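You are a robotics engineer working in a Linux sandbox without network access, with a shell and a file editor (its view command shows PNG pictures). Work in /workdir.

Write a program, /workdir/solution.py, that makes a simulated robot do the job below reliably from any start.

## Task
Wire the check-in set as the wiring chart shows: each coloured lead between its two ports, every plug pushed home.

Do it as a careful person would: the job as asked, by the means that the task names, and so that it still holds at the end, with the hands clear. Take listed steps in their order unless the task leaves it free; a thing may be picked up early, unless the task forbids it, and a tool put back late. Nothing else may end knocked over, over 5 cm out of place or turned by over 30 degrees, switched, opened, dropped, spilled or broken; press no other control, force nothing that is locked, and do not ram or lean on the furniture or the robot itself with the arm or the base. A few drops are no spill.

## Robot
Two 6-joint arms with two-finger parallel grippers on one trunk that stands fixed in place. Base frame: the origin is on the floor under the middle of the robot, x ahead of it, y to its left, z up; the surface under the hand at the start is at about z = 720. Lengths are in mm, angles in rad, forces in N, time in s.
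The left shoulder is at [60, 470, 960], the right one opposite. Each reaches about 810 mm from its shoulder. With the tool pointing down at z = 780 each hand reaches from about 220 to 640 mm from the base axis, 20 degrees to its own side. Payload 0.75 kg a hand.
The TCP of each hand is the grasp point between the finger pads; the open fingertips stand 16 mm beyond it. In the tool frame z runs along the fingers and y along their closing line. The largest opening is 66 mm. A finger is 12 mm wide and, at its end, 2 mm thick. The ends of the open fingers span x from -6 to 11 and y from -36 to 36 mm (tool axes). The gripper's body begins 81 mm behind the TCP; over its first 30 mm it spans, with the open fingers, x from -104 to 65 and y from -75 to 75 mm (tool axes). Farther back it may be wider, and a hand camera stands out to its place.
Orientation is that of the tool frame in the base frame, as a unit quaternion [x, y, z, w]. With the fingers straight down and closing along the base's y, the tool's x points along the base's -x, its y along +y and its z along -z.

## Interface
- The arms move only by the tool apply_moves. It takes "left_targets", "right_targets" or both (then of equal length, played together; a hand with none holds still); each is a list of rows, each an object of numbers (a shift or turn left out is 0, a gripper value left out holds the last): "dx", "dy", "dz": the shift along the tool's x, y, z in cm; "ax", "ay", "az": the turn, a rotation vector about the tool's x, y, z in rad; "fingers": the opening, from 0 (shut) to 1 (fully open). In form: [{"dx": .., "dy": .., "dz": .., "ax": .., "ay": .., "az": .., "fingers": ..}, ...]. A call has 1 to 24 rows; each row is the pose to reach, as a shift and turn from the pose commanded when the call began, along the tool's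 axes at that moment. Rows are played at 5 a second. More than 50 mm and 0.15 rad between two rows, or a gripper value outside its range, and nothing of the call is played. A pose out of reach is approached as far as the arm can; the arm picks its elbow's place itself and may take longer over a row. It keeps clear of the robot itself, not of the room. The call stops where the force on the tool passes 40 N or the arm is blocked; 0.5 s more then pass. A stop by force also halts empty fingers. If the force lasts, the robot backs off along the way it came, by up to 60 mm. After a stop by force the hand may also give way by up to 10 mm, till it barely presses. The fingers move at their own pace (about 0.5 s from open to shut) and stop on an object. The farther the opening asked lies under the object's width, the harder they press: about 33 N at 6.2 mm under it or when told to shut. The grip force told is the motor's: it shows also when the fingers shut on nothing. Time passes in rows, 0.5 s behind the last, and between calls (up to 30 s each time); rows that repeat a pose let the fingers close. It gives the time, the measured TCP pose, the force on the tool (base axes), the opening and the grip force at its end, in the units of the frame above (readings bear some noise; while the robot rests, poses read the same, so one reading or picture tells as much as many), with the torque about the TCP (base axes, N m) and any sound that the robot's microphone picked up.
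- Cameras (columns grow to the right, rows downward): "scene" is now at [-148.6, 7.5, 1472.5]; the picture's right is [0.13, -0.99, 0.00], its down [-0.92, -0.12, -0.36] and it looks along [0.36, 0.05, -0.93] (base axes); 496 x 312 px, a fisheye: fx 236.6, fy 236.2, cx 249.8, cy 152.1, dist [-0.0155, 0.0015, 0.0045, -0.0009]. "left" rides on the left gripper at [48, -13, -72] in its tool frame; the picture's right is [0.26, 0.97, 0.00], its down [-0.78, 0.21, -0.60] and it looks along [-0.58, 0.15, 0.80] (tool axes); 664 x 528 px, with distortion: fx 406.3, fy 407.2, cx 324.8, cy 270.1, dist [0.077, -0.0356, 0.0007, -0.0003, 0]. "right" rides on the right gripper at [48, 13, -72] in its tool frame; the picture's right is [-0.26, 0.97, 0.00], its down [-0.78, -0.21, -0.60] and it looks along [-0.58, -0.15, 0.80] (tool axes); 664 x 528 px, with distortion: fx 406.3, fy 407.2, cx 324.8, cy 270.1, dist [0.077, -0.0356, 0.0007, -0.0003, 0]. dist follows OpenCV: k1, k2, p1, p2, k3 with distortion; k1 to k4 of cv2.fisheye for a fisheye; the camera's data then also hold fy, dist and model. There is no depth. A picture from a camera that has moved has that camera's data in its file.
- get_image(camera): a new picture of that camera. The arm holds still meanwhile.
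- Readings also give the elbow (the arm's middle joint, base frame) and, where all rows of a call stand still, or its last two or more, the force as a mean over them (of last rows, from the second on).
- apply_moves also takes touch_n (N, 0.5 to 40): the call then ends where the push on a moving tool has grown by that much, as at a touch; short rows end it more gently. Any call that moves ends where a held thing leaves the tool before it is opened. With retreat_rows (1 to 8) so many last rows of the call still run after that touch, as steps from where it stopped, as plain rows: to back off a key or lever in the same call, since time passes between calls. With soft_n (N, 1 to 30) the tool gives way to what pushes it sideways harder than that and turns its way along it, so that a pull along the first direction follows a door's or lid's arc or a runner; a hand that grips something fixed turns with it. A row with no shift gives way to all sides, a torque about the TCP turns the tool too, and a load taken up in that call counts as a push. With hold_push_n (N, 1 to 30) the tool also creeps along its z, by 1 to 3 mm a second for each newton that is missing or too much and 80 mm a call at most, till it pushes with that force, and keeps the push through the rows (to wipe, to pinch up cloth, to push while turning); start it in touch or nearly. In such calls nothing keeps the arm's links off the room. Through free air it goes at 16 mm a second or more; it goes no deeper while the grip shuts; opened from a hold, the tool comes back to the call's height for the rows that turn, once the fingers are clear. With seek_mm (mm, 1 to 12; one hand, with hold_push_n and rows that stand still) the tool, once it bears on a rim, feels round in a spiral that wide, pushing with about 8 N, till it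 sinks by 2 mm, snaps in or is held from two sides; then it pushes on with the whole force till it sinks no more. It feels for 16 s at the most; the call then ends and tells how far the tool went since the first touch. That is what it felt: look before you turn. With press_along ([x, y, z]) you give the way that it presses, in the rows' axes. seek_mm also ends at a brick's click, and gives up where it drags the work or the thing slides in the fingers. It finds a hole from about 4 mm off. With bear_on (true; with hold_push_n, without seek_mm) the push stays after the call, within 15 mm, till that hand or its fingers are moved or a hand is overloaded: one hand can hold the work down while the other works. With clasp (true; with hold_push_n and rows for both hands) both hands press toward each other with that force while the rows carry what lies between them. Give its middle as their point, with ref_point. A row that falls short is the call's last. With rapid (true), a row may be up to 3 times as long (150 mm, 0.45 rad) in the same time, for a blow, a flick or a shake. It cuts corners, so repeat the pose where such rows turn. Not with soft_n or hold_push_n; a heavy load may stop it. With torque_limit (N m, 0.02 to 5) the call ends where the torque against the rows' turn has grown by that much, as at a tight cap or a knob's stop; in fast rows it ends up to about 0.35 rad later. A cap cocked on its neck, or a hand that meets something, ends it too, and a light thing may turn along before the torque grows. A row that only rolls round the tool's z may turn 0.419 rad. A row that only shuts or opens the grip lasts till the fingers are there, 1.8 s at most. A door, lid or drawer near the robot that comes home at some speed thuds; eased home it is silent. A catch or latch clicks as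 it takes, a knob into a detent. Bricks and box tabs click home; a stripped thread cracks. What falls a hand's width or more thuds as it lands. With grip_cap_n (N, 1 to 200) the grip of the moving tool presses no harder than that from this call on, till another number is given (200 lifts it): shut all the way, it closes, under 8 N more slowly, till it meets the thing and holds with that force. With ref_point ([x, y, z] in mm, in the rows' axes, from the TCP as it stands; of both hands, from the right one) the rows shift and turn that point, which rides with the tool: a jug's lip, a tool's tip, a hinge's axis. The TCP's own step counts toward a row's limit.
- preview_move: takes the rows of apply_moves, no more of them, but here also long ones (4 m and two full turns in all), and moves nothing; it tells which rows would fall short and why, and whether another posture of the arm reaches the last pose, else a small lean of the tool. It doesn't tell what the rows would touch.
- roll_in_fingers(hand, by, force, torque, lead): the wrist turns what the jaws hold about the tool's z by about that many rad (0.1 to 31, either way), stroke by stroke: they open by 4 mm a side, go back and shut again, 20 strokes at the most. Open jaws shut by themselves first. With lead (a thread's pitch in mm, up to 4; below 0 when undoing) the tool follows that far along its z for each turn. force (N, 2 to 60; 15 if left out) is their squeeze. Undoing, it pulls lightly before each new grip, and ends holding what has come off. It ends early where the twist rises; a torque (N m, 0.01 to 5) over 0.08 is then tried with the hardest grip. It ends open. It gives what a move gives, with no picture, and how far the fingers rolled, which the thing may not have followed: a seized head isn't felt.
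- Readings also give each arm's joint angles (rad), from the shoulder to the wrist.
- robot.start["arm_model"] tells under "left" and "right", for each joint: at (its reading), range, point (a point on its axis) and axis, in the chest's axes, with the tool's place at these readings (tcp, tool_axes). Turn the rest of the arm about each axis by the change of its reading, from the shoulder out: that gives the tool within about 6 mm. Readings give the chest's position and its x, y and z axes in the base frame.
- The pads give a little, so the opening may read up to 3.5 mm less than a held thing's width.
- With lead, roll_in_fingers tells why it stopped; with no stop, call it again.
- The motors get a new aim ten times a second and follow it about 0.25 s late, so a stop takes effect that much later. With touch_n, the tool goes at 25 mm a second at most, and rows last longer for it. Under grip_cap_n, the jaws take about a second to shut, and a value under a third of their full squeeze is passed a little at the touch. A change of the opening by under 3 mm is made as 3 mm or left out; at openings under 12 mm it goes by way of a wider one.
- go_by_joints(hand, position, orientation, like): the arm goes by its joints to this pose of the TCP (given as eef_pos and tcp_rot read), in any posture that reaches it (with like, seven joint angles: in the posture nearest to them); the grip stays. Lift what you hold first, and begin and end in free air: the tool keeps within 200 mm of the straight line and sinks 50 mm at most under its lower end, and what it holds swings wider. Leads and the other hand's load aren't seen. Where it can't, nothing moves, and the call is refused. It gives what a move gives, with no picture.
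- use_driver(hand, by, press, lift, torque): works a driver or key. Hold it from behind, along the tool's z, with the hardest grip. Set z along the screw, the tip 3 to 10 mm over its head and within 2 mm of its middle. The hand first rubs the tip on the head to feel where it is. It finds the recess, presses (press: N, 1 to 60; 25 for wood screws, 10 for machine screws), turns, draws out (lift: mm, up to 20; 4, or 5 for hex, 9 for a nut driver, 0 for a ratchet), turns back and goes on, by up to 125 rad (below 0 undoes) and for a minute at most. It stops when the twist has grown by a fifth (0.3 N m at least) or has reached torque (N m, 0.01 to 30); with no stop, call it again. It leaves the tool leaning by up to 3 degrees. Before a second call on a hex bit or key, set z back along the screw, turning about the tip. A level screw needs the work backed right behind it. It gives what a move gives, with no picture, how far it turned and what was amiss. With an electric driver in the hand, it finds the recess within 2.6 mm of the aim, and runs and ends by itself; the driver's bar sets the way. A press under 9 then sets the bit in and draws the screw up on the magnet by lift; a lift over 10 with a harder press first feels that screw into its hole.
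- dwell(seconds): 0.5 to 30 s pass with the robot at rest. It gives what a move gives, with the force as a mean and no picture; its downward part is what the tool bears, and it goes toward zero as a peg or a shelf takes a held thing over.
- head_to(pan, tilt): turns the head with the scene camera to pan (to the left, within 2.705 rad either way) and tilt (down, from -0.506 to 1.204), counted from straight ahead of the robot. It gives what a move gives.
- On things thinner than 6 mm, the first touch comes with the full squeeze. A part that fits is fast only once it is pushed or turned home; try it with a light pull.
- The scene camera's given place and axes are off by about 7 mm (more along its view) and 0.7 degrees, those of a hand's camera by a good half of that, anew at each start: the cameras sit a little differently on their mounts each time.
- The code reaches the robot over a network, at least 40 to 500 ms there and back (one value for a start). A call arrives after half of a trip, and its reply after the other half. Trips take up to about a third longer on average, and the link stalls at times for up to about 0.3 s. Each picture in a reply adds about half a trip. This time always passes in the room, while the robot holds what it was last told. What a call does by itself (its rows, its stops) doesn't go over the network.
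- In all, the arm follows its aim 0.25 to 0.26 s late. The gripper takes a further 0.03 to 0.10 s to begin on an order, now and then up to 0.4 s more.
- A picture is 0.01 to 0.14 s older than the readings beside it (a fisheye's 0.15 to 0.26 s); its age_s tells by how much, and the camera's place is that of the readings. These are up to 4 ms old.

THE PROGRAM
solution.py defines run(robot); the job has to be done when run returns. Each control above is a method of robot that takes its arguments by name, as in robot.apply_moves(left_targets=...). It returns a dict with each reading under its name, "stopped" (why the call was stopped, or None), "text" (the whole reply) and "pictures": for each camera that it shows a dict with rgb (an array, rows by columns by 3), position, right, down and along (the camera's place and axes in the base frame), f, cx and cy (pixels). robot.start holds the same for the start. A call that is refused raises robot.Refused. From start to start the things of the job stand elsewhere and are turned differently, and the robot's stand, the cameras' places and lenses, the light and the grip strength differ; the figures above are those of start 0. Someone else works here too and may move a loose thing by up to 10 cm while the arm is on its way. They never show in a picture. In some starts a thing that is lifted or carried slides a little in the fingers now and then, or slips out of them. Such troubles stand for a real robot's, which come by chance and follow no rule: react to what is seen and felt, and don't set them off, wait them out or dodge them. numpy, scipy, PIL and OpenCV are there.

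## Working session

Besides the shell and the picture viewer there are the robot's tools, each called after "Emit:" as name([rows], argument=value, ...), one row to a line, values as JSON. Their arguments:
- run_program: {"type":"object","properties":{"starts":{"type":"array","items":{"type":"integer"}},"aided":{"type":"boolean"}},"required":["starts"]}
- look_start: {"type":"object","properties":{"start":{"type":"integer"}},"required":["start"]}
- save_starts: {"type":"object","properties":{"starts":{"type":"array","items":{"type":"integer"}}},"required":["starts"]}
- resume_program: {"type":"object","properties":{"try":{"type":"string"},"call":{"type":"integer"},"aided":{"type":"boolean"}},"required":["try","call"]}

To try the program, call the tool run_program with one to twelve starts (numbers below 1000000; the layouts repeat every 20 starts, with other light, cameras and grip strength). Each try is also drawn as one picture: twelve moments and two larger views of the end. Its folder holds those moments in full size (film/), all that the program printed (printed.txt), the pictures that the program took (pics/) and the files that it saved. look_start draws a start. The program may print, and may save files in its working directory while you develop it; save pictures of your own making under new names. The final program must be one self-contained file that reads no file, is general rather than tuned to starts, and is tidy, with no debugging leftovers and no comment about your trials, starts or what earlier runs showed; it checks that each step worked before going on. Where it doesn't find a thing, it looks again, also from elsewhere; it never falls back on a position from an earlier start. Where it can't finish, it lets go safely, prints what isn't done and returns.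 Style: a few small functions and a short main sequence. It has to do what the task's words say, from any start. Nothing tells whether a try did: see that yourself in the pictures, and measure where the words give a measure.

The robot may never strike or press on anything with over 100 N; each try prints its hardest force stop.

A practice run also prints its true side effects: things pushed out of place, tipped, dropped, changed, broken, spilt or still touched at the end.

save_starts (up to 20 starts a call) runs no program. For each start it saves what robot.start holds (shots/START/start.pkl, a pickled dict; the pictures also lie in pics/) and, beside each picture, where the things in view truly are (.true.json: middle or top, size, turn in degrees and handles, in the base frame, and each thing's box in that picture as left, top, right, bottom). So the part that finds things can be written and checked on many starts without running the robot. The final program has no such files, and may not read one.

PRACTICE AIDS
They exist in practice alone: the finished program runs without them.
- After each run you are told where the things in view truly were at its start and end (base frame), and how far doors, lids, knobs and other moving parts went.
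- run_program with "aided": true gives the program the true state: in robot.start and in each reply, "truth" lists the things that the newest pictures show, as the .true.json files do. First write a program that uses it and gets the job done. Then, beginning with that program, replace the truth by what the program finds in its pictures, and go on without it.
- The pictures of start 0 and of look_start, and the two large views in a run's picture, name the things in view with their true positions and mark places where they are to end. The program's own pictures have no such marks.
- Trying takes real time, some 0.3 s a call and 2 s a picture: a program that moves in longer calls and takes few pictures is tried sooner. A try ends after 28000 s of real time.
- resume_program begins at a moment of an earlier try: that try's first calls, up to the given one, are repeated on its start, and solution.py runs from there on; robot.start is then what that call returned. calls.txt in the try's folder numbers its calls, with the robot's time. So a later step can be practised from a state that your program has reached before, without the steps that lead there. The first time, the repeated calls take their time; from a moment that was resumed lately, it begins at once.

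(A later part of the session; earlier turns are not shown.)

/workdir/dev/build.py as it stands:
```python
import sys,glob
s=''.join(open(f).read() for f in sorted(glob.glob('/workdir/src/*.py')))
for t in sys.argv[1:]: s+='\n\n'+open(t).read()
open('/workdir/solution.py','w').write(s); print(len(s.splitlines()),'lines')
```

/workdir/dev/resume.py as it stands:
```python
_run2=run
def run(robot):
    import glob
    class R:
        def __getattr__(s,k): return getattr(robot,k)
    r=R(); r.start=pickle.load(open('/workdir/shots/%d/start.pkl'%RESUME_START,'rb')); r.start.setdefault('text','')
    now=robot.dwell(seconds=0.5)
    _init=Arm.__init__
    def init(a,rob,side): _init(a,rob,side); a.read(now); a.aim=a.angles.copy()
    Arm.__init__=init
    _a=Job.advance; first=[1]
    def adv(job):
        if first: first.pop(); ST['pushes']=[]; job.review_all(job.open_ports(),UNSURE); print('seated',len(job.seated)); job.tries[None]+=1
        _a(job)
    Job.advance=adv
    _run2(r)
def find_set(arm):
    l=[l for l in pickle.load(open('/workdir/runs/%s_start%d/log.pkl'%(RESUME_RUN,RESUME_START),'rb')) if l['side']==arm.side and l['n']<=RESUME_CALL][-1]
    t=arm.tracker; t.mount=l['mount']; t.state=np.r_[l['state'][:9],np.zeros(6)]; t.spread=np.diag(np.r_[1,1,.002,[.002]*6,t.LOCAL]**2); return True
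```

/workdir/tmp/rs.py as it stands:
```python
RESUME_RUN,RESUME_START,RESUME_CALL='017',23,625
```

```bash
cd /workdir; cat src/h_hold.py
```

```text
# ---------------------------------------------------------------- handling a plug

IN_HAND = np.array([1.5, 0.5, 1.0, 0.01, 0.04, 0.015])  # how far a held plug may be off its last pose
IN_PORT = (3, 0.5, 0.4, 0.02, 0.06, 0.08)  # how far a plug in a port may be off a guess
ENTERING = ((3, 0), (6, 0.5), (9, 1.5), (12, 2.5), (15, 3))  # pushes in N, forward and down
FRONTS = np.array([(2, y, z, 4) for y in range(-370, 371, 6) for z in (8, 22, 36, 50, 64)])  # balls over the boxes' fronts
SEATING = ((12, 3), (13, 4.5), (15, 4), (18, 6), (18, 3), (22, 6), (27, 8), (33, 8), (40, 11))


def port_pose(port, depth=0.0):
    """A plug's pose on a port's axis; at depth 0 it is home."""
    return pose((depth, PORTS[port].y, PORT_Z))


def seated_plugs(seated):
    return [Plug(LEADS[port], PORTS[port].kind, port_pose(port), 1) for port in seated]


def seated_bodies(arm, seated):
    return [body for plug in seated_plugs(seated) for body in plug_bodies(plug.kind, inverse(arm.camera) @ plug.pose)]


def look(arm, seated, held=()):
    """Take a picture, and correct the arm's place by the ports that it shows."""
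    near, far = arm.fingers()
    view = arm.picture().without([near])
    arm.tracker.update(view.without([far, *held, *seated_bodies(arm, seated)]), arm.angles)
    return view


def look_at_table(arm, seated):
    return Table(look(arm, seated).without(arm.fingers() + seated_bodies(arm, seated)), arm.camera)


def before_port(port):
    return hand_pose((-85, PORTS[port].y, 85), 0, np.radians(20))


def look_at_port(arm, port, seated, slack):
    """The plug that sticks in a port, or None. Unless it is seen within slack of home, look from elsewhere too."""
    colour, kind, sights = LEADS[port], PORTS[port].kind, []
    for shift in ((0, 0, 0), (10, 22, 0), (10, -22, 0)):
        arm.move(pose(shift) @ before_port(port), opening=66, pace=35)
        view, plugs = look(arm, seated | {port}).without(arm.fingers()), []
        for depth, droop in ((0, 0), (-4, 0), (-4, -0.15)):
            guess = port_pose(port, depth) @ pose(turn=(0, droop, 0))
            fit = fit_plug(view, colour, kind, inverse(arm.camera) @ guess, IN_PORT, 12)
            plugs.append(Plug(colour, kind, nudged(guess, fit.step), fit.matched.mean()))
        sights += [plug for plug in distinct(plugs)[:1] if plug.quality > 0.39]
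        if sights and sights[-1].pose[0, 3] > -slack:
            return sights[-1]
    return max(sights, key=lambda plug: plug.quality, default=None)


def grasp_pose(plug, pitch, height=0.0, along=0.0, across=0.0):
    """The tool's pose with the fingertips beside a plug, or so far off that place."""
    tool = footing(plug) @ hand_pose((0, 0, 0), 0, pitch)
    spot = apply(plug.pose, (11 - plug.kind.length, 0, -plug.kind.height / 2))
    tool[:3, 3] = spot + footing(plug)[:3, :3] @ (along, across, height) - tool[:3, :3] @ FINGER[2]
    return tool


def clear(tool, opening, seated):
    """Whether the gripper's body stays above the boxes, of which the printer is the tall one,
    and the fingers, taken as a wedge, keep off their fronts and off the seated plugs."""
    face = apply(tool, [(x, y, -81) for x in np.linspace(-104, 65, 9) for y in (-75, 0, 75)])
    balls = np.concatenate([FRONTS, *map(spine, seated_plugs(seated))])
    x, y, up = (apply(inverse(tool), balls[:, :3]) * (1, 1, -1) + (0, 0, 16)).T
    gaps = np.max([-up, x - 10 - 0.19 * up, -0.6 - x - 0.14 * up, abs(y) - opening / 2 - 2 - 0.43 * up], axis=0)
    return all((face[:, 0] < -8) | (face[:, 2] > np.where(face[:, 1] > 225, 120, 90))) and all(gaps > balls[:, 3] + 2)


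class Slide:
    """Keeps a plug's tip on a line into the boxes while it goes forward. The joints keep the lag that
    they have and never turn back; the arm is so soft that a push is an aim far beyond the port."""

    def __init__(self, hold, axis):
        self.arm, self.tip, self.mouth = hold.arm, hold.tip, axis[:3, 3]
        self.turn = hold.tool_for(axis)[:3, :3]
        self.lag, self.drift = self.arm.aim - self.arm.angles, np.zeros(3)

    @property
    def place(self):
        """Where the tip is, from the line's mouth."""
        return apply(self.arm.tool, self.tip) - self.mouth

    def aim(self, depth):
        goal = pose(self.mouth + self.drift + (depth, 0, 0) - self.turn @ self.tip)
        goal[:3, :3] = self.turn
        return self.arm.tracker.angles_for(goal, self.arm.angles) + self.lag

    def advance(self, depth):
        self.drift[1:] -= 0.35 * self.place[1:]
        self.arm.play([self.aim(depth)] * 2)

    def press(self, forward, down):
        """Push and ease off again. The fingers hold above the plug's axis, so a straight push needs
        a downward part; more of it if the plug has begun to rear up."""
        slopes = jacobian(lambda angles: apply(self.arm.tracker.tool(angles), self.tip), self.arm.angles)[1]
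        force = (forward, 0, -down) - forward * self.place * (0, 0.05, 0.1)
        rest, strain = self.aim(self.place[0] + 1), slopes.T @ force / STIFFNESS
        shares = (0.7, 1, 1, 1, 1) if forward < 20 else (1, 1, 1)
        self.arm.play([rest + share * strain for share in (*shares, 3 / forward)], rapid=True)


class Hold:
    """A plug in an arm's fingers."""

    def __init__(self, arm, plug, seated):
        self.arm, self.colour, self.kind, self.seated = arm, plug.colour, plug.kind, seated
        upright = hand_pose((0, 0, 0))
        centred = vector(upright @ inverse(arm.tool) @ plug.pose) * [1, 0, 1, 0, 1, 0]  # as the fingers set it
        self.in_tool = inverse(upright) @ nudged(np.eye(4), centred)
        self.tip = apply(self.in_tool, (self.kind.nose_length, 0, 0))
        self.slide = None

    @property
    def pose(self):
        return self.arm.tool @ self.in_tool

    def lean(self):
        """How far the hand leans when the plug is level."""
        return np.arctan2(self.in_tool[2, 0], -self.in_tool[0, 0])

    def tool_for(self, plug):
        """The tool's pose that puts the plug there, as far as the hand may lean."""
        excess = self.lean() - np.clip(self.lean(), 0, 0.7)
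        return plug @ pose((0, 0, 20 * abs(excess)), (0, excess, 0)) @ inverse(self.in_tool)

    def gripped(self):
        return abs(self.arm.opening + 1.1 - self.kind.width) < 1.0

    def firm(self):
        """Whether the plug lies well enough in the fingers to be pushed."""
        along, _, up = apply(inverse(self.in_tool), FINGER[2])
        return self.gripped() and 4 - self.kind.length < along < -10 and up < -2.5 and 0.18 < self.lean() < 0.7

    def check(self, slack=1.0):
        """Look where the plug and the ports are; tells whether the plug is seen in the fingers."""
        in_camera = inverse(self.arm.tracker.mount) @ self.in_tool
        view = look(self.arm, self.seated, plug_bodies(self.kind, in_camera, 30))
        for spread, reach in ((slack, 12), (4, 36)):
            fit = fit_plug(view, self.colour, self.kind, in_camera, IN_HAND * [spread, 1, spread, 1, spread, 1], reach)
            if fit.matched.sum() > max(8, 0.62 * fit.seen.sum()):
                self.in_tool = nudged(self.in_tool, fit.step)
                return self.gripped()
        return False

    def lift_to(self, goal):
        """Lift the plug over the other leads, to a place above the goal."""
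        above = pose((min(0, -50 - goal[0, 3]), 0, 80 - goal[2, 3])) @ goal
        rise = pose((min(0, -50 - self.pose[0, 3]), 0, 80 - self.pose[2, 3])) @ self.arm.tool
        self.arm.move(rise, self.tool_for(above), pace=18)
        self.check(2)

    def line_up(self, axis):
        """Bring the tip to 20 mm before a mouth, going forward at the end."""
        return all(self.arm.move(self.tool_for(axis @ pose((-back - self.kind.nose_length, 0, 0))), pace=12)
                   and self.check() and self.firm() for back in (32, 20))

    def feel_tip(self, port):
        """One camera can't tell well how far off the plug is, so touch the plate above the hole with it."""
        axis = pose((0, 0, 5.5)) @ port_pose(port)
        if not self.line_up(axis):
            return False
        self.tip = apply(self.in_tool, (self.kind.nose_length, 0, 0))
        slide = Slide(self, axis)
        for depth in np.arange(-17, 4.1, 3):
            slide.advance(depth)
        slide.press(5, 0)
        if not (self.check() and self.firm()):
            return False
        ray = apply(self.in_tool, (-self.kind.length / 2, 0, 0)) - self.arm.tracker.mount[:3, 3]
        tip = apply(self.in_tool, (self.kind.nose_length, 0, 0))
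        error = apply(self.arm.tool, tip)[0]
        self.tip, self.felt = tip - ray * error / (self.arm.tool[0, :3] @ ray), self.in_tool
        return self.back_off() and abs(error) < 6

    def back_off(self):
        self.arm.play([self.arm.angles + self.arm.lag[:6]] * 2)
        return self.arm.move(pose((-12, 0, 0)) @ self.arm.tool, pace=4, free=False)

    def unmoved(self):
        """Whether the plug still lies in the fingers as when its tip was felt."""
        before, now = (apply(inverse(self.arm.tracker.mount) @ matrix, body_corners(self.kind))
                       for matrix in (self.felt, self.in_tool))
        return np.linalg.norm(unit(before) - unit(now), axis=1).max() < 0.01

    def enter(self, port):
        """Creep along the port's axis; tells whether the nose has gone into the hole."""
        if not (self.line_up(port_pose(port)) and self.unmoved()):
            return False
        self.slide = Slide(self, port_pose(port))
        for count, depth in enumerate(np.arange(-18, 3.1, 1.4)):
            self.slide.advance(depth)
            if count in (4, 10) and not (self.check() and self.unmoved()):
                return False
        for push in ENTERING:
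            self.slide.press(*push)
            if self.slide.place[0] > 2 or self.arm.snapped:
                return True
        self.back_off()
        return False

    def insert(self, port):
        """Carry the plug to a port and set its nose in."""
        self.arm.snapped = False
        self.lift_to(port_pose(port))
        return any(self.firm() and self.feel_tip(port) and self.enter(port) for _ in range(4))

    def push_home(self):
        """Push harder and harder, until the plug snaps home or gives way in the fingers, and let go.
        Tells whether it snapped."""
        for push in SEATING:
            depth, _, rise = self.slide.place
            if self.arm.snapped or not self.gripped() or depth > self.kind.nose_length + 2.5 or abs(rise) > 3:
                break
            self.slide.press(*push)
        if self.arm.snapped and self.gripped():
            self.slide.press(16, 3)  # the catch may take just short of the end
        self.arm.play([self.arm.angles + self.arm.lag[:6]] * 2)
        let_go(self.arm, self.kind)
        return self.arm.snapped

    def put_down(self, goal):
        if self.gripped():
            self.lift_to(goal)
            self.arm.move(self.tool_for(pose((0, 0, 15)) @ goal), pace=12)
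            self.check()
            self.arm.move(self.tool_for(goal), pace=5, free=False)
        let_go(self.arm, self.kind)


def let_go(arm, kind):
    """Open the fingers and draw them up and back."""
    arm.grip(kind.width + 14)
    arm.move(pose((-12, 0, 25)) @ arm.tool, pose((-30, 0, 65)) @ arm.tool, pace=12)


def grasp(arm, plug, seated):
    """Shut the fingers on a plug. Gives the hold, or None."""
    hold = Hold(arm, plug, seated)
    arm.grip(0)
    if hold.gripped():
        return hold
    let_go(arm, plug.kind)
    return None


def survey(arm, plug, pitch, seated):
    """A lying plug as it is seen from close by, if need be from its sides; or None if it is gone."""
    fits = []
    arm.move(grasp_pose(plug, min(pitch, 0.2), 100, -40), opening=66)
    for lean, along, across in ((pitch, -34, 0), (0.2, -30, 30), (0.2, -30, -30)):
        tool = grasp_pose(plug, lean, 58, along, across)
        if clear(tool, 66, seated) and arm.move(tool, opening=66):
            fits += [other for other in look_at_table(arm, seated).plugs(set(LEADS) - seated)
                     if other[:2] == plug[:2] and np.linalg.norm(middle(other) - middle(plug)) < 15]
        if any(fit.quality > 0.65 for fit in fits):
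            break
    return max(fits, key=lambda fit: fit.quality, default=None)


def can_land(arm, plug, landing, pitch, seated):
    """Whether the fingers can come down there, and then open for the grasp."""
    along, across, height, opening = landing
    tools = [grasp_pose(plug, pitch, height + up, along, across) for up in (0, 15, 30, 45)]
    return (all(clear(tool, opening, seated) for tool in tools) and arm.ease(tools[0]) > -0.08
            and clear(grasp_pose(plug, pitch, height, along), plug.kind.width + 12, seated))


def choose_landing(arm, plug, others, pitch, seated):
    """The best place to come down, so that no other cord gets between the fingers; or None."""
    ranked = sorted((drawback - room(plug, others, landing), drawback, landing) for landing, drawback in landings(plug.kind))
    return next((landing for cost, drawback, landing in ranked
                 if cost < drawback and can_land(arm, plug, landing, pitch, seated)), None)


def refit(arm, plug, seated, spread):
    """The plug as a new picture shows it, if it shows it well."""
    view = look(arm, seated)
    for off in (spread, 6) if plug.kind != CORD else ():
        fit = fit_plug(view, plug.colour, plug.kind, inverse(arm.camera) @ plug.pose,
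                       (off, off, 0.7, 0.01, 0.01, 0.03 * off), 7 * off)
        if fit.matched.sum() > max(10, fit.seen.sum() / 2):
            return plug._replace(pose=nudged(plug.pose, fit.step))
    return plug


def land(arm, plug, landing, pitch, seated):
    """Bring the fingertips down to both sides of a lying plug, looking again on the way. Gives it as last seen."""
    along, across, height, opening = landing
    arm.move(grasp_pose(plug, pitch, 58, along, across), opening=opening, pace=12)
    goal = grasp_pose(plug, pitch, 19, along, across)
    arm.move(goal, pace=8)
    arm.settle(goal, 1.2, 2)
    plug = refit(arm, plug, seated, 3)
    if along or height:
        goal = grasp_pose(plug, pitch, height + 2, along)
        arm.move(grasp_pose(plug, pitch, height + 2, along, across), goal, pace=6, free=False)
        arm.grip(plug.kind.width + 13)
        arm.settle(goal, 2, 2)
        arm.move(grasp_pose(plug, pitch, 2), pace=6, free=False)
    for hops in ((-2,), (4, -2), (4, -2)):
        arm.move(*(grasp_pose(plug, pitch, hop) for hop in hops), pace=6, free=False)
        plug = refit(arm, plug, seated, 2)
        miss = (arm.tool - grasp_pose(plug, pitch, -2))[:3, 3] @ footing(plug)[:3, :3]
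        if all(abs(miss) < (2.2, 3, 3.8)):
            break
    return plug


def pick_up(arm, plug, landing, pitch, seated):
    """Take a lying plug. Gives the hold, or None."""
    plug = survey(arm, plug, pitch, seated)
    hold = plug and grasp(arm, land(arm, plug, landing, pitch, seated), seated)
    if hold:
        back = min(-5, -50 - plug.pose[0, 3])  # out from under the ports
        arm.move(pose((back * 0.8, 0, 8)) @ arm.tool, pose((back, 0, 23)) @ arm.tool, pace=8)
        hold.check()
    return hold


def drag(arm, piece, landing, pitch, shift, seated):
    """Pinch a piece of cord on the table, and draw it along."""
    arm.move(grasp_pose(piece, min(pitch, 0.2), 100, -20), grasp_pose(piece, pitch, 70), opening=66)
    look(arm, seated)
    land(arm, piece, landing, pitch, seated)
    arm.grip(0)
    if arm.opening > 0.5:
        arm.move(*(pose(share * shift) @ grasp_pose(piece, pitch, 5) for share in (0.1, 1)), pace=6, free=False)
    let_go(arm, CORD)


def take_in_port(arm, plug, port, pitch, seated):
    """Take hold of a plug that hangs part way in its port, ready to push it. Gives the hold, or None."""
    goal = grasp_pose(plug, pitch, -3)
    behind = pose((-10, 0, 0)) @ goal
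    arm.move(pose((0, 0, 25)) @ behind, opening=plug.kind.width + 14)
    look(arm, seated | {port})
    arm.move(behind, goal, pace=5)
    hold = grasp(arm, plug, seated)
    if hold:
        arm.snapped = False
        hold.check()
        hold.tip = apply(inverse(arm.tool), (plug.pose[0, 3] + plug.kind.nose_length, PORTS[port].y, PORT_Z))
        hold.slide = Slide(hold, port_pose(port))
    return hold
```

```bash
cd /workdir; cat dev/log.py; cat dev/t28.py; cat dev/res.sh; free -m; nproc
```

```text
import pickle, traceback, time as _time
np.set_printoptions(suppress=True,precision=1,linewidth=200)
LOG=[]; CALLS=[]; TXT=open('log.txt','w'); ST=dict(k=-1,n=0,truth=None,t=0)
NAMES={USB_C:'C',USB_A:'A',LAN:'LAN',DC:'DC'}
def say(*a): print(f"[{ST['n']}]",*a,file=TXT,flush=True)
def deg(M):
    v=vector(M); return np.r_[v[:3],np.degrees(v[3:])]
class Spy:
    def __init__(s,r): s.r=r; s.start=r.start
    def __getattr__(s,k):
        f=getattr(s.r,k)
        if k=='Refused': return f
        def g(**kw):
            out=f(**kw); ST['n']+=1; ST['k']+=k=='get_image'; ST['t']=out.get('time_s',ST['t'])
            ST['force']=[out.get(s+'_contact_force') for s in ('left','right')]
            if out.get('truth'): ST['truth']=out['truth']
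            ex=[l for l in out['text'].split('\n') if not l.startswith(('left_','right_','chest','head','time','left joints','right joints','stops so far'))] if k!='get_image' or out['text']!='taken' else []
            if ex: say('   REPLY',' | '.join(ex)[:330])
            return out
        return g
def wrap(owner,name,after):
    f=owner[name] if isinstance(owner,dict) else getattr(owner,name)
    def g(*a,**k):
        n=ST['n']; r=f(*a,**k); after(r,n,*a,**k); return r
    if isinstance(owner,dict): owner[name]=g
    else: setattr(owner,name,g)
G=globals()
def a_play(r,n,arm,aims,opening=None,**o):
    CALLS.append(dict(n=ST['n'],side=arm.side,aims=np.array(aims),q=arm.angles.copy(),lag=arm.lag.copy(),force=ST.get("force"),tool=arm.tool,stopped=arm.stopped))
wrap(Arm,'play',a_play)
def a_update(r,n,tr,view,angles): ST['m']=r
wrap(Tracker,'update',a_update)
def a_look(r,n,arm,seated,held=()):
    LOG.append(dict(n=ST['n'],k=ST['k'],side=arm.side,tool=arm.tool,mount=arm.tracker.mount,opening=arm.opening,seated=set(seated),truth=ST['truth'],m=ST['m'],angles=arm.angles,aim=arm.aim,force=ST.get("force"),state=arm.tracker.state,fits=[]))
wrap(G,'look',a_look)
def a_fit(r,n,view,colour,kind,c,spread,reach):
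    ST['fit']=(int(r.matched.sum()),int(r.seen.sum()))
    if spread is not LYING: LOG[-1]['fits'].append((colour,tuple(kind),nudged(c,r.step),ST['fit']))
wrap(G,'fit_plug',a_fit)
def a_check(r,n,h,slack=1):
    arm=h.arm; v=deg(h.pose@pose((h.kind.nose_length,0,0))); p=min(PORTS.values(),key=lambda p:abs(p.y-v[1])); v[1]-=p.y; v[2]-=PORT_Z
    LOG[-1]['held']=h.in_tool
    say('  nose',v,'in',deg(hand_pose((0,0,0),0,ST['pitch'])@h.in_tool),ST['fit'],len(LOG[-1]['fits']),'m',ST['m'],r,h.firm(),'w',arm.opening,truth_x(h))
wrap(Hold,'check',a_check)
def truth_x(h):
    T=[t for t in ST['truth'] or [] if t['name']==h.colour+' plug']
    if not T: return ''
    b=h.arm.tracker.base(h.arm.tracker.state); o=np.array([481 if b[0,3]<506 else 531,-50 if b[1,3]>-75 else -100,720])
    c=apply(h.pose,[(h.kind.nose_length-h.kind.length-10)/2,0,0]); t=min(T,key=lambda t:np.linalg.norm(t['centre']-o-c))
    return f"truth {t['centre']-o} est {c} tilt {t['tilt']}"
def a_feel(r,n,h,port):
    d=h.arm.tool[:3,:3]@(h.tip-apply(h.in_tool,(h.kind.nose_length,0,0))); say('FELT',port,r,d); ST['pushes'].append(f"f{d[0]:.1f}" if r else 'nofeel')
wrap(Hold,'feel_tip',a_feel)
def a_enter(r,n,h,port):
    say('ENTER',port,r); ST['pushes'].append(f"in@{ST.get('F')}" if r else f"NOIN@{ST.get('F')}")
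wrap(Hold,'enter',a_enter)
def a_push(r,n,h):
    e=ST['e']; say('PUSHED',h.arm.snapped); ST['pushes'].append(f"{'ok' if h.arm.snapped else 'NO'}@{ST.get('F0') if h.arm.snapped else ST.get('F')}{'s'*sum(bool(c['stopped']) for c in CALLS if c['n']>n)}/{e[0]-h.kind.nose_length:.1f},{e[2]:.1f}")
wrap(Hold,'push_home',a_push)
def a_adv(r,n,s,depth):
    e=s.place; ST['F']=0; CALLS[-1].update(e=e,depth=depth,drift=s.drift.copy())
    if depth>-5: say('   creep',round(depth,1),e,s.drift[1:])
wrap(Slide,'advance',a_adv)
def a_press(r,n,s,force,down):
    e=ST['e']=s.place; ST['F0']=ST.get('F'); ST['F']=force; CALLS[-1].update(e=e,F=force,down=down,drift=s.drift.copy(),mouth=s.mouth); say('   press',force,down,e,np.degrees(Rotation.from_matrix(s.arm.tool[:3,:3]@s.turn.T).as_rotvec()),s.arm.opening)
wrap(Slide,'press',a_press)
def a_meas(r,n,arm,port,seated,slack):
    v=deg(inverse(port_pose(port))@r.pose) if r else None; say('MEASURE',port,v,r and round(r.quality,2)); ST['pushes'].append((f"x{v[0]:.1f}" if r else 'xNONE')+'+'*((ST['n']-n-1)//2))
wrap(G,'look_at_port',a_meas)
wrap(G,'take_in_port',lambda r,n,*a:(say('RETAKE',r is not None),ST['pushes'].append('retake' if r else 'noretake')))
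wrap(Hold,'put_down',lambda r,n,h,spot: (say('PUT',deg(spot)[[0,1,5]]),ST['pushes'].append('put')))
def a_search(r,n,job):
    say('OVER',dict(job.over)); say('SEARCH from',n,[(p.colour[0]+NAMES[p.kind],deg(p.pose)[[0,1,5]].round().astype(int).tolist(),round(float(p.quality),2)) for p in job.plugs])
    if len(job.pairs())<len(job.open_ports()): ST['pushes'].append(f'missing{len(job.open_ports())-len(job.pairs())}')
wrap(Job,'search',a_search)
def a_others(r,n,job,plug): ST['others']=r; LOG[-1].update(others=r,plug=tuple(plug[:1])+(tuple(plug.kind),plug.pose))
wrap(Job,'others',a_others)
def a_draw(r,n,job,plug,port,others):
    ST['what']=f"[{n}] DRAW {plug.colour[0]}{NAMES[plug.kind]} {deg(plug.pose)[[0,1,5]].round().astype(int).tolist()}"; say(ST['what'])
wrap(Job,'draw_out',a_draw)
wrap(G,'drag',lambda r,n,arm,piece,ld,pitch,shift,seated: ST['pushes'].append(f"drag {arm.side[0]}{pitch} {deg(piece.pose)[[0,1,5]].round().astype(int).tolist()} by {shift[:2]} L({ld[1]},{ld[2]:.0f},{ld[3]:.0f})r{room(piece,ST['others'],ld):.0f} w{ST.get('w')}"))
def a_grip(r,n,arm,opening):
    if opening==0: ST['w']=arm.opening
wrap(Arm,'grip',a_grip)
wrap(G,'refit',lambda r,n,arm,plug,seated,spread: say('  refit',ST['fit'],deg(inverse(plug.pose)@r.pose),'tips',apply(inverse(footing(r))@arm.tool,FINGER[2])))
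def a_rev(r,n,job,ports,slack):
    if ports is LEADS or ports is job.seated: print('review' if ports is LEADS else 'POPPED',*ST['pushes'][ST['shown']:],flush=True); ST['shown']=len(ST['pushes'])
wrap(Job,'review_all',a_rev)
_pick=pick_up
def pick_up(arm,plug,ld,pitch,seated):
    LOG[-1].update(landing=tuple(ld)); rm=room(plug,ST['others'],ld); say('LAND',ld,rm)
    if ld[:3]!=(0,0,0) or rm<ROOMY: ST['pushes'].append(f"L({ld[0]:.0f},{ld[1]},{ld[2]:.0f},{ld[3]:.0f})r{rm:.0f}")
    ST['pitch']=pitch; ST['what']=f"[{ST['n']}] {arm.side[0]}{np.degrees(pitch):.0f} {plug.colour[0]}{NAMES[plug.kind]} {deg(plug.pose)[[0,1,5]].round().astype(int).tolist()}"
    say('PICK',ST['what']); r=_pick(arm,plug,ld,pitch,seated); say('PICKED',r is not None,arm.opening,ST['fit'])
    if r is None: ST['pushes'].append('nopick')
    return r
_adv=Job.advance
def advance(job):
    ST['pushes']=[]; ST['what']='-'; s=set(job.seated); _adv(job); ST['shown']=len(ST['pushes']); print(ST['what'],*ST['pushes'],*(job.seated-s)); say('DONE',ST['what'],*ST['pushes'],*(job.seated-s))
Job.advance=advance
wrap(Arm,'calibrate',lambda r,n,arm: say('CAL',arm.side,r))
wrap(Tracker,'acquire',lambda r,n,tr,v,a: say('ACQ',r,tr.state[:3]))
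_run=run
def run(robot):
    try: _run(Spy(robot))
    except Exception: traceback.print_exc(file=TXT); print(traceback.format_exc()[-600:])
    finally:
        print('calls',ST['n'],'t',ST['t'],'cpu',round(_time.process_time())); pickle.dump(LOG,open('log.pkl','wb')); pickle.dump(CALLS,open('calls.pkl','wb')); TXT.close()
import sys,re,time; sys.path.insert(0,'dev')
from v import *
from t14 import table
from top import mosaic
# t28.py cols run:n ... : replay the search that ends at n; draw courses; tell what take() would do with every plug
def replay(run,n):
    L=getlog(run); k=int(run.split('start')[1])%20
    a,b=[(int(m[2]),int(m[1])) for m in (re.match(r'\[(\d+)\] SEARCH from (\d+)',x) for x in open(f'runs/{run}/log.txt')) if m and abs(int(m[1])-n)<3][0]
    ns=[x for x in L if a<x<=b]
    class R: start=pickle.load(open(f'shots/{k}/start.pkl','rb'))
    R.start.setdefault('text',''); Arm.park=lambda s:None; job=Job(R); job.seated=set(L[ns[0]]['seated'])|({'LAN 2'} if run in('017_start23','017_start26') and n>600 else set())
    for x in L:
        if x<=b: job.arms[L[x]['side']=='right'].tracker.state=L[x]['state']
    job.tables=[table(run,L,x)[0] for x in ns]; job.plugs=distinct(p for t in job.tables for p in t.plugs(job.open_ports()))
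    return job,L,ns
if __name__=='__main__':
    ims=[]; I=lambda M:np.r_[M[:2,3],np.degrees(heading(M[:,0]))].round().astype(int).tolist()
    def pick_up(arm,plug,ld,pitch,seated): print('     pick',arm.side,round(np.degrees(pitch)),np.round(ld),round(room(plug,O,ld),1)); return True
    def drag(arm,piece,ld,pitch,shift,seated): print('     drag',arm.side,pitch,I(piece.pose),shift,np.round(ld),round(room(piece,O,ld),1))
    import lib; lib.pick_up=pick_up; lib.drag=drag
    for spec in sys.argv[2:]:
        run,n=spec.split(':'); job,L,ns=replay(run,int(n)); im=mosaic(run,L,ns,0.9); t0=time.time()
        for p in job.plugs+seated_plugs(job.seated):
            for x,y,z,r in course(p,job.tables): cv2.circle(im,(int((430-y)*.9),int((20-x)*.9)),2,(255,255,0) if p.pose[2,3]>20 else (255,255,255),-1)
        print(spec,len(ns),round(time.time()-t0,1))
        for plug,port in job.pairs():
            O=job.others(plug); print('  ',plug.colour,I(plug.pose),port,end=''); t0=time.time(); r=job.take(plug,port)
        cv2.putText(im,spec[4:],(5,18),0,.6,(0,255,255),2); ims.append(im)
    sheet(ims,int(sys.argv[1]),flip=False)
echo "RESUME_RUN,RESUME_START,RESUME_CALL='$1',$2,$3" > /workdir/tmp/rs.py; cd /workdir; python3 dev/build.py dev/log.py tmp/rs.py dev/resume.py
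               total        used        free      shared  buff/cache   available
Mem:            3984         340        3685          13         164        3644
Swap:              0           0           0
2
```

```bash
cd /workdir; cat runs/024_start43/calls.txt | head -30; ls -la --time-style=full-iso runs/024_start43 runs/024_start43/pics | head -70; ls runs/024_start42/pics | head -50 | tr '\n' ' '; dmesg 2>/dev/null | tail; cat /sys/fs/cgroup/memory.max /sys/fs/cgroup/memory.peak /sys/fs/cgroup/memory.events 2>/dev/null
```

```text
1 2.5 s apply_moves
2 4.4 s apply_moves
3 8.4 s apply_moves
4 8.7 s get_image
5 10.8 s apply_moves
6 11.0 s get_image
7 14.4 s apply_moves
8 18.0 s apply_moves
9 18.3 s get_image
10 20.5 s apply_moves
11 20.8 s get_image
12 24.9 s apply_moves
13 25.4 s get_image
14 27.6 s apply_moves
15 27.9 s get_image
16 30.3 s apply_moves
17 30.6 s get_image
18 33.1 s apply_moves
19 33.4 s get_image
20 36.0 s apply_moves
21 36.3 s get_image
22 38.9 s apply_moves
23 39.1 s get_image
24 43.7 s apply_moves
25 46.5 s apply_moves
26 46.8 s get_image
27 49.3 s apply_moves
28 49.5 s get_image
29 52.0 s apply_moves
30 52.2 s get_image
runs/024_start43:
total 1936
drwxr-xr-x  4 agent agent    4096 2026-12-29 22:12:00.780624396 +0000 .
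drwxr-xr-x 69 agent agent    4096 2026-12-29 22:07:25.908614350 +0000 ..
-rw-r--r--  1 agent agent     895 1970-01-01 00:00:00.000000000 +0000 calls.txt
drwxr-xr-x  2 agent agent    4096 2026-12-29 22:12:00.564624388 +0000 film
-rw-r--r--  1 agent agent 1878802 1970-01-01 00:00:00.000000000 +0000 film.png
-rw-r--r--  1 agent agent     107 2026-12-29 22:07:28.572614447 +0000 log.txt
drwxr-xr-x  2 agent agent    4096 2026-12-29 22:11:52.832624105 +0000 pics
-rw-r--r--  1 agent agent       0 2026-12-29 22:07:07.721810062 +0000 printed.txt
-rw-r--r--  1 agent agent   77724 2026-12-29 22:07:07.344519785 +0000 solution.py

runs/024_start43/pics:
total 9968
drwxr-xr-x 2 agent agent   4096 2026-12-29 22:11:52.832624105 +0000 .
drwxr-xr-x 4 agent agent   4096 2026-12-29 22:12:00.780624396 +0000 ..
-rw-r--r-- 1 agent agent    273 1970-01-01 00:00:00.000000000 +0000 000_left.json
-rw-r--r-- 1 agent agent 501698 1970-01-01 00:00:00.000000000 +0000 000_left.png
-rw-r--r-- 1 agent agent    277 1970-01-01 00:00:00.000000000 +0000 000_right.json
-rw-r--r-- 1 agent agent 466594 1970-01-01 00:00:00.000000000 +0000 000_right.png
-rw-r--r-- 1 agent agent    272 1970-01-01 00:00:00.000000000 +0000 000_scene.json
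-rw-r--r-- 1 agent agent 289876 1970-01-01 00:00:00.000000000 +0000 000_scene.png
-rw-r--r-- 1 agent agent    270 1970-01-01 00:00:00.000000000 +0000 005_left.json
-rw-r--r-- 1 agent agent 476317 1970-01-01 00:00:00.000000000 +0000 005_left.png
-rw-r--r-- 1 agent agent    272 1970-01-01 00:00:00.000000000 +0000 007_left.json
-rw-r--r-- 1 agent agent 505131 1970-01-01 00:00:00.000000000 +0000 007_left.png
-rw-r--r-- 1 agent agent    276 1970-01-01 00:00:00.000000000 +0000 011_right.json
-rw-r--r-- 1 agent agent 450813 1970-01-01 00:00:00.000000000 +0000 011_right.png
-rw-r--r-- 1 agent agent    275 1970-01-01 00:00:00.000000000 +0000 014_right.json
-rw-r--r-- 1 agent agent 472552 1970-01-01 00:00:00.000000000 +0000 014_right.png
-rw-r--r-- 1 agent agent    275 1970-01-01 00:00:00.000000000 +0000 016_right.json
-rw-r--r-- 1 agent agent 448463 1970-01-01 00:00:00.000000000 +0000 016_right.png
-rw-r--r-- 1 agent agent    273 1970-01-01 00:00:00.000000000 +0000 019_right.json
-rw-r--r-- 1 agent agent 439720 1970-01-01 00:00:00.000000000 +0000 019_right.png
-rw-r--r-- 1 agent agent    273 1970-01-01 00:00:00.000000000 +0000 021_right.json
-rw-r--r-- 1 agent agent 440628 1970-01-01 00:00:00.000000000 +0000 021_right.png
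-rw-r--r-- 1 agent agent    275 1970-01-01 00:00:00.000000000 +0000 024_right.json
-rw-r--r-- 1 agent agent 468742 1970-01-01 00:00:00.000000000 +0000 024_right.png
-rw-r--r-- 1 agent agent    271 1970-01-01 00:00:00.000000000 +0000 026_right.json
-rw-r--r-- 1 agent agent 460802 1970-01-01 00:00:00.000000000 +0000 026_right.png
-rw-r--r-- 1 agent agent    272 1970-01-01 00:00:00.000000000 +0000 029_right.json
-rw-r--r-- 1 agent agent 434345 1970-01-01 00:00:00.000000000 +0000 029_right.png
-rw-r--r-- 1 agent agent    273 1970-01-01 00:00:00.000000000 +0000 033_left.json
-rw-r--r-- 1 agent agent 478700 1970-01-01 00:00:00.000000000 +0000 033_left.png
-rw-r--r-- 1 agent agent    271 1970-01-01 00:00:00.000000000 +0000 035_left.json
-rw-r--r-- 1 agent agent 478219 1970-01-01 00:00:00.000000000 +0000 035_left.png
-rw-r--r-- 1 agent agent    273 1970-01-01 00:00:00.000000000 +0000 038_left.json
-rw-r--r-- 1 agent agent 472974 1970-01-01 00:00:00.000000000 +0000 038_left.png
-rw-r--r-- 1 agent agent    271 1970-01-01 00:00:00.000000000 +0000 040_left.json
-rw-r--r-- 1 agent agent 475467 1970-01-01 00:00:00.000000000 +0000 040_left.png
-rw-r--r-- 1 agent agent    272 1970-01-01 00:00:00.000000000 +0000 043_left.json
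-rw-r--r-- 1 agent agent 480581 1970-01-01 00:00:00.000000000 +0000 043_left.png
-rw-r--r-- 1 agent agent    276 1970-01-01 00:00:00.000000000 +0000 047_right.json
-rw-r--r-- 1 agent agent 463436 1970-01-01 00:00:00.000000000 +0000 047_right.png
-rw-r--r-- 1 agent agent    273 1970-01-01 00:00:00.000000000 +0000 049_right.json
-rw-r--r-- 1 agent agent 460862 1970-01-01 00:00:00.000000000 +0000 049_right.png
-rw-r--r-- 1 agent agent    275 1970-01-01 00:00:00.000000000 +0000 052_right.json
-rw-r--r-- 1 agent agent 448195 1970-01-01 00:00:00.000000000 +0000 052_right.png
-rw-r--r-- 1 agent agent    276 1970-01-01 00:00:00.000000000 +0000 054_right.json
-rw-r--r-- 1 agent agent 442383 1970-01-01 00:00:00.000000000 +0000 054_right.png
000_left.json 000_left.png 000_right.json 000_right.png 000_scene.json 000_scene.png 005_left.json 005_left.png 007_left.json 007_left.png 011_right.json 011_right.png 014_right.json 014_right.png 016_right.json 016_right.png 019_right.json 019_right.png 021_right.json 021_right.png 023_right.json 023_right.png 026_right.json 026_right.png 030_left.json 030_left.png 032_left.json 032_left.png 035_left.json 035_left.png 037_left.json 037_left.png 039_left.json 039_left.png 042_left.json 042_left.png 046_right.json 046_right.png 048_right.json 048_right.png 050_right.json 050_right.png 053_right.json 053_right.png 057_right.json 057_right.png 061_right.json 061_right.png 063_right.json 063_right.png 
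```

```bash
cd /workdir; cat runs/024_start49/printed.txt; head -60 runs/024_start49/log.txt
```

```text
[50] l30 oA [-48, 94, -13] f1.1 in@6 ok@18/1.5,-0.9 x-0.0 USB 2
[131] l30 gA [-101, 194, -9] f-0.2 in@6 ok@15/1.3,-0.6 x-0.2 USB 1
[230] l30 gC [-70, 335, 39] f-1.1 in@6 ok@12s/0.7,-0.1 x-0.3 PRINTER
[312] l30 oC [-15, 226, 6] f-0.4 in@12 ok@18/0.7,-0.3 x0.1 KEY WRITER
[388] r30 bLAN [-33, -31, -31] nofeel nofeel nofeel nofeel put
[429] r16 rDC [-48, -219, -8] nofeel nofeel nofeel nofeel put
[469] r30 bLAN [-101, -144, -18] nofeel nofeel nofeel nofeel put
[510] r30 rDC [-30, -86, 14] nofeel nofeel nofeel nofeel put
[552] r30 bLAN [-43, -55, -3] nofeel nofeel nofeel nofeel put
[606] r30 bLAN [-44, -194, -3] nofeel nofeel nofeel nofeel put
[648] r16 rDC [-42, -312, -20] nofeel nofeel nofeel nofeel put
[703] r30 rDC [-42, -90, 16] nofeel nofeel nofeel nofeel put
[760] r30 bLAN [-46, -49, 1] nofeel nofeel nofeel nofeel put
[816] r30 bLAN [-61, -194, -6] nofeel nofeel nofeel nofeel put
[855] r16 rDC [-42, -310, -18] nofeel nofeel nofeel nofeel put
[897] r25 rDC [-44, -90, 17] nofeel nofeel nofeel nofeel put
[935] r30 bLAN [-76, -196, -2] nofeel nofeel nofeel nofeel put
[975] r30 bLAN [-73, -48, 7] nofeel nofeel nofeel nofeel put
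[1016] r16 rDC [-42, -310, -17] nofeel nofeel nofeel nofeel put
[1056] r30 rDC [-43, -92, 15] nofeel nofeel nofeel nofeel put
[1094] r30 bLAN [-46, -51, -2] nofeel nofeel nofeel nofeel put
[1134] r30 bLAN [-87, -195, -11] nofeel nofeel nofeel nofeel put
[1172] r16 rDC [-41, -310, -19] nofeel nofeel nofeel nofeel put
[1212] r35 rDC [-44, -92, 18] nofeel nofeel nofeel nofeel put
[1254] r30 bLAN [-61, -50, 0] nofeel nofeel nofeel nofeel put
[1293] r30 bLAN [-45, -162, 10] nopick
[1339] r30 rDC [-44, -93, 3] missing1 nopick
[1358] r16 rDC [-42, -310, -16] nopick
[1377] r30 bLAN [-46, -48, 2] nopick
[1396] r30 bLAN [-46, -161, 9] nopick
Not plugged in: LAN 2, DOOR LOCKS, DC IN, POWER
calls 1396 t 2214.1 cpu 226
[4] CAL left True
[6] ACQ True [465.8 -52.1   0. ]
[9] CAL right False
[11] CAL right False
[13] CAL right False
[15] CAL right False
[17] ACQ True [461.6 -53.5   0. ]
[49] OVER {('green', 'orange'): 3, ('blue', 'red'): 2}
[49] SEARCH from 17 [('bLAN', [-33, -32, -32], 0.97), ('bLAN', [-102, -144, -32], 0.93), ('rDC', [-31, -88, -8], 1.0), ('rDC', [-49, -219, -8], 0.59), ('oA', [-48, 94, -13], 1.0), ('oC', [-18, 223, -13], 1.0), ('gA', [-102, 195, -16], 0.63), ('gC', [-70, 332, -12], 0.66)]
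[50] LAND Landing(along=0, across=0, height=0, opening=32.9) 5.0
[50] PICK [50] l30 oA [-48, 94, -13]
[58]   refit (54, 59) [-0.2 -0.  -0.  -0.   0.   0.1] tips [-18.1   2.1  17. ]
[60]   refit (49, 55) [ 0.2 -0.  -0.1 -0.2  0.3 -0.4] tips [-17.2  -0.8   0.2]
[63]   nose [-44.6   1.7 -21.    0.1   0.  -12.5] in [ 15.7   0.3 -13.9  -0.1  -0.2   0.4] (40, 40) 1 m 46 True True w 15.7 
[63] PICKED True 15.7 (40, 40)
[65]   nose [-43.8  -0.3  37.1   0.1   0.3  -0.5] in [ 15.2   0.1 -13.7  -0.2   0.1   0.4] (37, 40) 1 m 87 True True w 15.7 
[67]   nose [-28.2   2.3   6.1   0.1  -0.3   0.3] in [ 15.2   0.2 -13.7  -0.1  -0.1   0.4] (40, 40) 1 m 56 True True w 15.7 
[69]   nose [-19.2   0.2   5.3   0.    0.3   0.2] in [ 15.2   0.2 -13.7  -0.1  -0.1   0.3] (40, 40) 1 m 51 True True w 15.7 
[75]    creep -2.0 [-3.  -1.5 -0.2] [ 0.5 -0.6]
[76]    creep 1.0 [-0.7 -0.7 -1. ] [ 1.  -0.5]
[77]    creep 4.0 [-0.8 -1.9 -1.1] [ 1.3 -0.2]
[78]    press 5 0 [-0.7 -2.1 -0.6] [ 0.1  0.1 -0.1] 15.7
[79]   nose [-1.1 -1.9  5.1 -0.1  0.2 -0.3] in [ 15.1   0.1 -13.6  -0.1   0.1   0.2] (39, 40) 1 m 50 True True w 15.7 
[81] FELT USB 2 True [ 1.1  0.2 -0.7]
[83]   nose [-32.3  -1.1  -0.5   0.3   0.4  -0.1] in [ 15.1   0.1 -13.7  -0.2   0.1   0.2] (40, 40) 1 m 44 True True w 15.7 
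[85]   nose [-18.3   0.4   0.2  -0.1  -0.1   0.2] in [ 15.2   0.1 -13.7  -0.2  -0.1   0.1] (40, 40) 1 m 44 True True w 15.7 
[91]   nose [-15.   -0.1   0.4   0.1  -0.    0.1] in [ 15.2   0.1 -13.7  -0.1  -0.    0.1] (40, 40) 1 m 44 True True w 15.7 
[97]    creep -4.0 [-5.2 -0.4 -0.9] [ 1.2 -0.2]
[98]   nose [-5.8 -0.3 -0.2 -0.1 -0.1 -0. ] in [ 15.2   0.1 -13.7  -0.2  -0.1   0.1] (40, 40) 1 m 34 True True w 15.7 
[99]    creep -2.6 [-3.6  0.2 -0.3] [1.3 0.1]
[100]    creep -1.2 [-2.5  0.3  0.4] [1.2 0.2]
[101]    creep 0.2 [-1.3 -0.5 -0.1] [1.1 0. ]
[102]    creep 1.6 [-0.2 -0.4 -1.1] [1.3 0.1]
[103]    creep 3.0 [ 0.3 -0.4 -0.9] [1.4 0.4]
[104]    press 3 0 [ 1.2 -0.3 -0.8] [-0.  -0.1 -0.2] 15.7
[105]    press 6 0.5 [ 2.5  0.3 -0.9] [-0.  -0.1 -0.3] 15.7
[105] ENTER USB 2 True
[106]    press 12 3 [ 5.5  0.1 -0.6] [-0.1 -0.2 -0.1] 15.7
[107]    press 13 4.5 [ 7.   0.3 -1. ] [ 0.2 -0.1 -0. ] 15.7
[108]    press 15 4 [ 7.1  0.3 -1. ] [ 0.2 -0.1 -0.2] 15.7
[109]    REPLY heard: snap
[109]    press 18 6 [ 9.3  0.2 -0.8] [ 0.1  0.1 -0.3] 15.7
[110]    press 16 3 [ 9.5  0.1 -0.9] [ 0.   0.1 -0.2] 15.7
[113] PUSHED True
[115] MEASURE USB 2 [-0.  -0.1 -0.   0.1 -0.4  0.2] 0.95
[115] DONE [50] l30 oA [-48, 94, -13] f1.1 in@6 ok@18/1.5,-0.9 x-0.0 USB 2
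[130] OVER {('green', 'orange'): 4, ('blue', 'red'): 2}
[130] SEARCH from 115 [('bLAN', [-102, -144, -32], 0.98), ('bLAN', [-33, -31, -32], 0.9), ('rDC', [-48, -218, -8], 0.74), ('rDC', [-31, -87, -9], 0.66), ('oC', [-16, 224, -4], 1.0), ('gA', [-101, 194, -9], 0.8), ('gC', [-70, 332, -12], 0.71)]
[131] LAND Landing(along=0, across=0, height=0, opening=32.9) 5.0
[131] PICK [131] l30 gA [-101, 194, -9]
[142]   refit (38, 58) [ 1.4  0.1 -0.7 -0.   0.1  0.3] tips [-18.9  -0.5  18.6]
[144]   refit (38, 53) [ 0.6  0.2 -0.2 -0.1  0.2  0.2] tips [-18.3  -0.3  -0.1]
[147]   nose [-94.2  17.2 -14.1   0.1   1.5  -9.2] in [ 17.3   0.4 -14.4  -0.2   1.5   0.5] (31, 38) 1 m 12 True True w 15.7 
[147] PICKED True 15.7 (31, 38)
[149]   nose [-42.9   2.2  38.5   0.1  -0.5  -0.2] in [ 17.    0.3 -14.2  -0.3   1.2   0.3] (35, 39) 1 m 61 True True w 15.7 
[151]   nose [-32.6   0.2   5.3   0.   -0.1  -0.1] in [ 17.    0.2 -14.2  -0.3   1.3   0.2] (38, 39) 1 m 49 True True w 15.7 
[153]   nose [-19.3   0.2   4.9   0.1   0.3   0.3] in [ 17.    0.4 -14.3  -0.2   1.2   0.4] (38, 39) 1 m 38 True True w 15.7 
[159]    creep -2.0 [-2.5 -0.7 -0.3] [ 0.8 -0.4]
[160]    creep 1.0 [ 0.3  0.3 -0.6] [ 1.1 -0.4]
[161]    creep 4.0 [ 0.1 -1.2 -1.7] [ 1.  -0.2]
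```

```bash
cd /workdir; ls runs/024_start49/pics | head -30 | tr '\n' ' '; cat dev/v.py | head -80; cat dev/lib.py | head -20; python3 - <<'E'
import cv2,numpy as np,glob
fs=sorted(glob.glob('runs/024_start49/pics/*_right.png'))[1:5]
print(fs)
ims=[cv2.imread(f) for f in fs]
cv2.imwrite('tmp/a.png',np.vstack([np.hstack(ims[:2]),np.hstack(ims[2:])]))
E
```

```text
000_left.json 000_left.png 000_right.json 000_right.png 000_scene.json 000_scene.png 005_left.json 005_left.png 007_left.json 007_left.png 011_right.json 011_right.png 014_right.json 014_right.png 016_right.json 016_right.png 018_right.json 018_right.png 021_right.json 021_right.png 024_right.json 024_right.png 026_right.json 026_right.png 028_right.json 028_right.png 031_right.json 031_right.png 033_right.json 033_right.png import sys; sys.path.insert(0,'dev')
from lib import *
import json
def getview(run,l):
    names=sorted([f[:-4] for f in glob.glob(f'runs/{run}/pics/*.png') if not os.path.basename(f).startswith('000')],key=lambda f:int(os.path.basename(f).split('_')[0]))
    b=names[l['k']+(len(names)-getlog(run)[max(getlog(run))]['k']-1 if int(run[:3])>17 and not glob.glob(f'runs/{run}/pics/000*') else 0)] if 'k' in l else names[[int(x.split()[0]) for x in open(f'runs/{run}/calls.txt') if 'get_image' in x].index(l['n'])]; p=json.load(open(b+'.json')); p['rgb']=np.ascontiguousarray(cv2.imread(b+'.png')[...,::-1]); return View(p),p
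def getlog(run): return {l['n']:l for l in pickle.load(open(f'runs/{run}/log.pkl','rb'))}
if __name__=='__main__':
    # v.py run cols scale size idx...
    run=sys.argv[1]; L=getlog(run); cols=int(sys.argv[2]); sc=float(sys.argv[3]); sz=int(sys.argv[4]); ims=[]
    for i in map(int,sys.argv[5:]):
        l=L[min(k for k in L if k>=i)]; v,p=getview(run,l); cam=l['tool']@l['mount']
        im=cv2.resize(p['rgb'],None,fx=sc,fy=sc,interpolation=cv2.INTER_CUBIC)
        if not os.environ.get('RAW'):
            near=apply(inverse(cam),PORT_EDGES[:,0]); dots(im,v.project(near[near[:,2]>30]),(255,0,255),sc)
            for col,k,c,m in l['fits'][-1:]: dots(im,v.project(apply(c,outline(Kind(*k),c)[:,0])),(255,255,0),sc)
        if sz:
            u=v.project(apply(inverse(l['mount']),[-10,0,16])); im=cv2.getRectSubPix(im,(int(sz*sc),int(sz*sc)),tuple(u*sc))
        im=np.ascontiguousarray(im[::-1,::-1]); cv2.putText(im,f"{l['n']}",(5,18),0,.6,(0,255,255),2); ims.append(im)
    sheet(ims,cols,flip=False)
import glob, pickle, os
_here=os.path.dirname(os.path.abspath(__file__))
for _f in sorted(glob.glob(_here+'/../src/*.py')): exec(compile(open(_f).read(),_f,'exec'))
np.set_printoptions(suppress=True,precision=2,linewidth=170)
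def load(run):
    L=pickle.load(open(f'runs/{run}/log.pkl','rb'))
    for l in L: l['p']=l['r']['pictures'][l['side']]
    return L
def picpose(p):
    T=np.eye(4); T[:3,:3]=Rotation.from_matrix(np.array([p['right'],p['down'],p['along']]).T).as_matrix(); T[:3,3]=p['position']; return T
def readpose(la,side): return pose(la[side+'_eef_pos'],Rotation.from_quat(la[side+'_tcp_rot']).as_rotvec())
def dots(im,px,col=(255,0,0),sc=1):
    for u in px.reshape(-1,2):
        if abs(u).max()<3000: cv2.circle(im,tuple(np.int32(((u+.5)*sc-.5)*8)),int(8*max(1,sc/2.5)),col,-1,cv2.LINE_AA,3)
def sheet(ims,cols,name='tmp/a.png',flip=True):
    ims=[np.ascontiguousarray(i[::-1,::-1]) if flip else i for i in ims]
    while len(ims)%cols: ims.append(ims[0]*0)
    cv2.imwrite(name,np.vstack([np.hstack(ims[i:i+cols]) for i in range(0,len(ims),cols)])[...,::-1])
['runs/024_start49/pics/011_right.png', 'runs/024_start49/pics/014_right.png', 'runs/024_start49/pics/016_right.png', 'runs/024_start49/pics/018_right.png']
```

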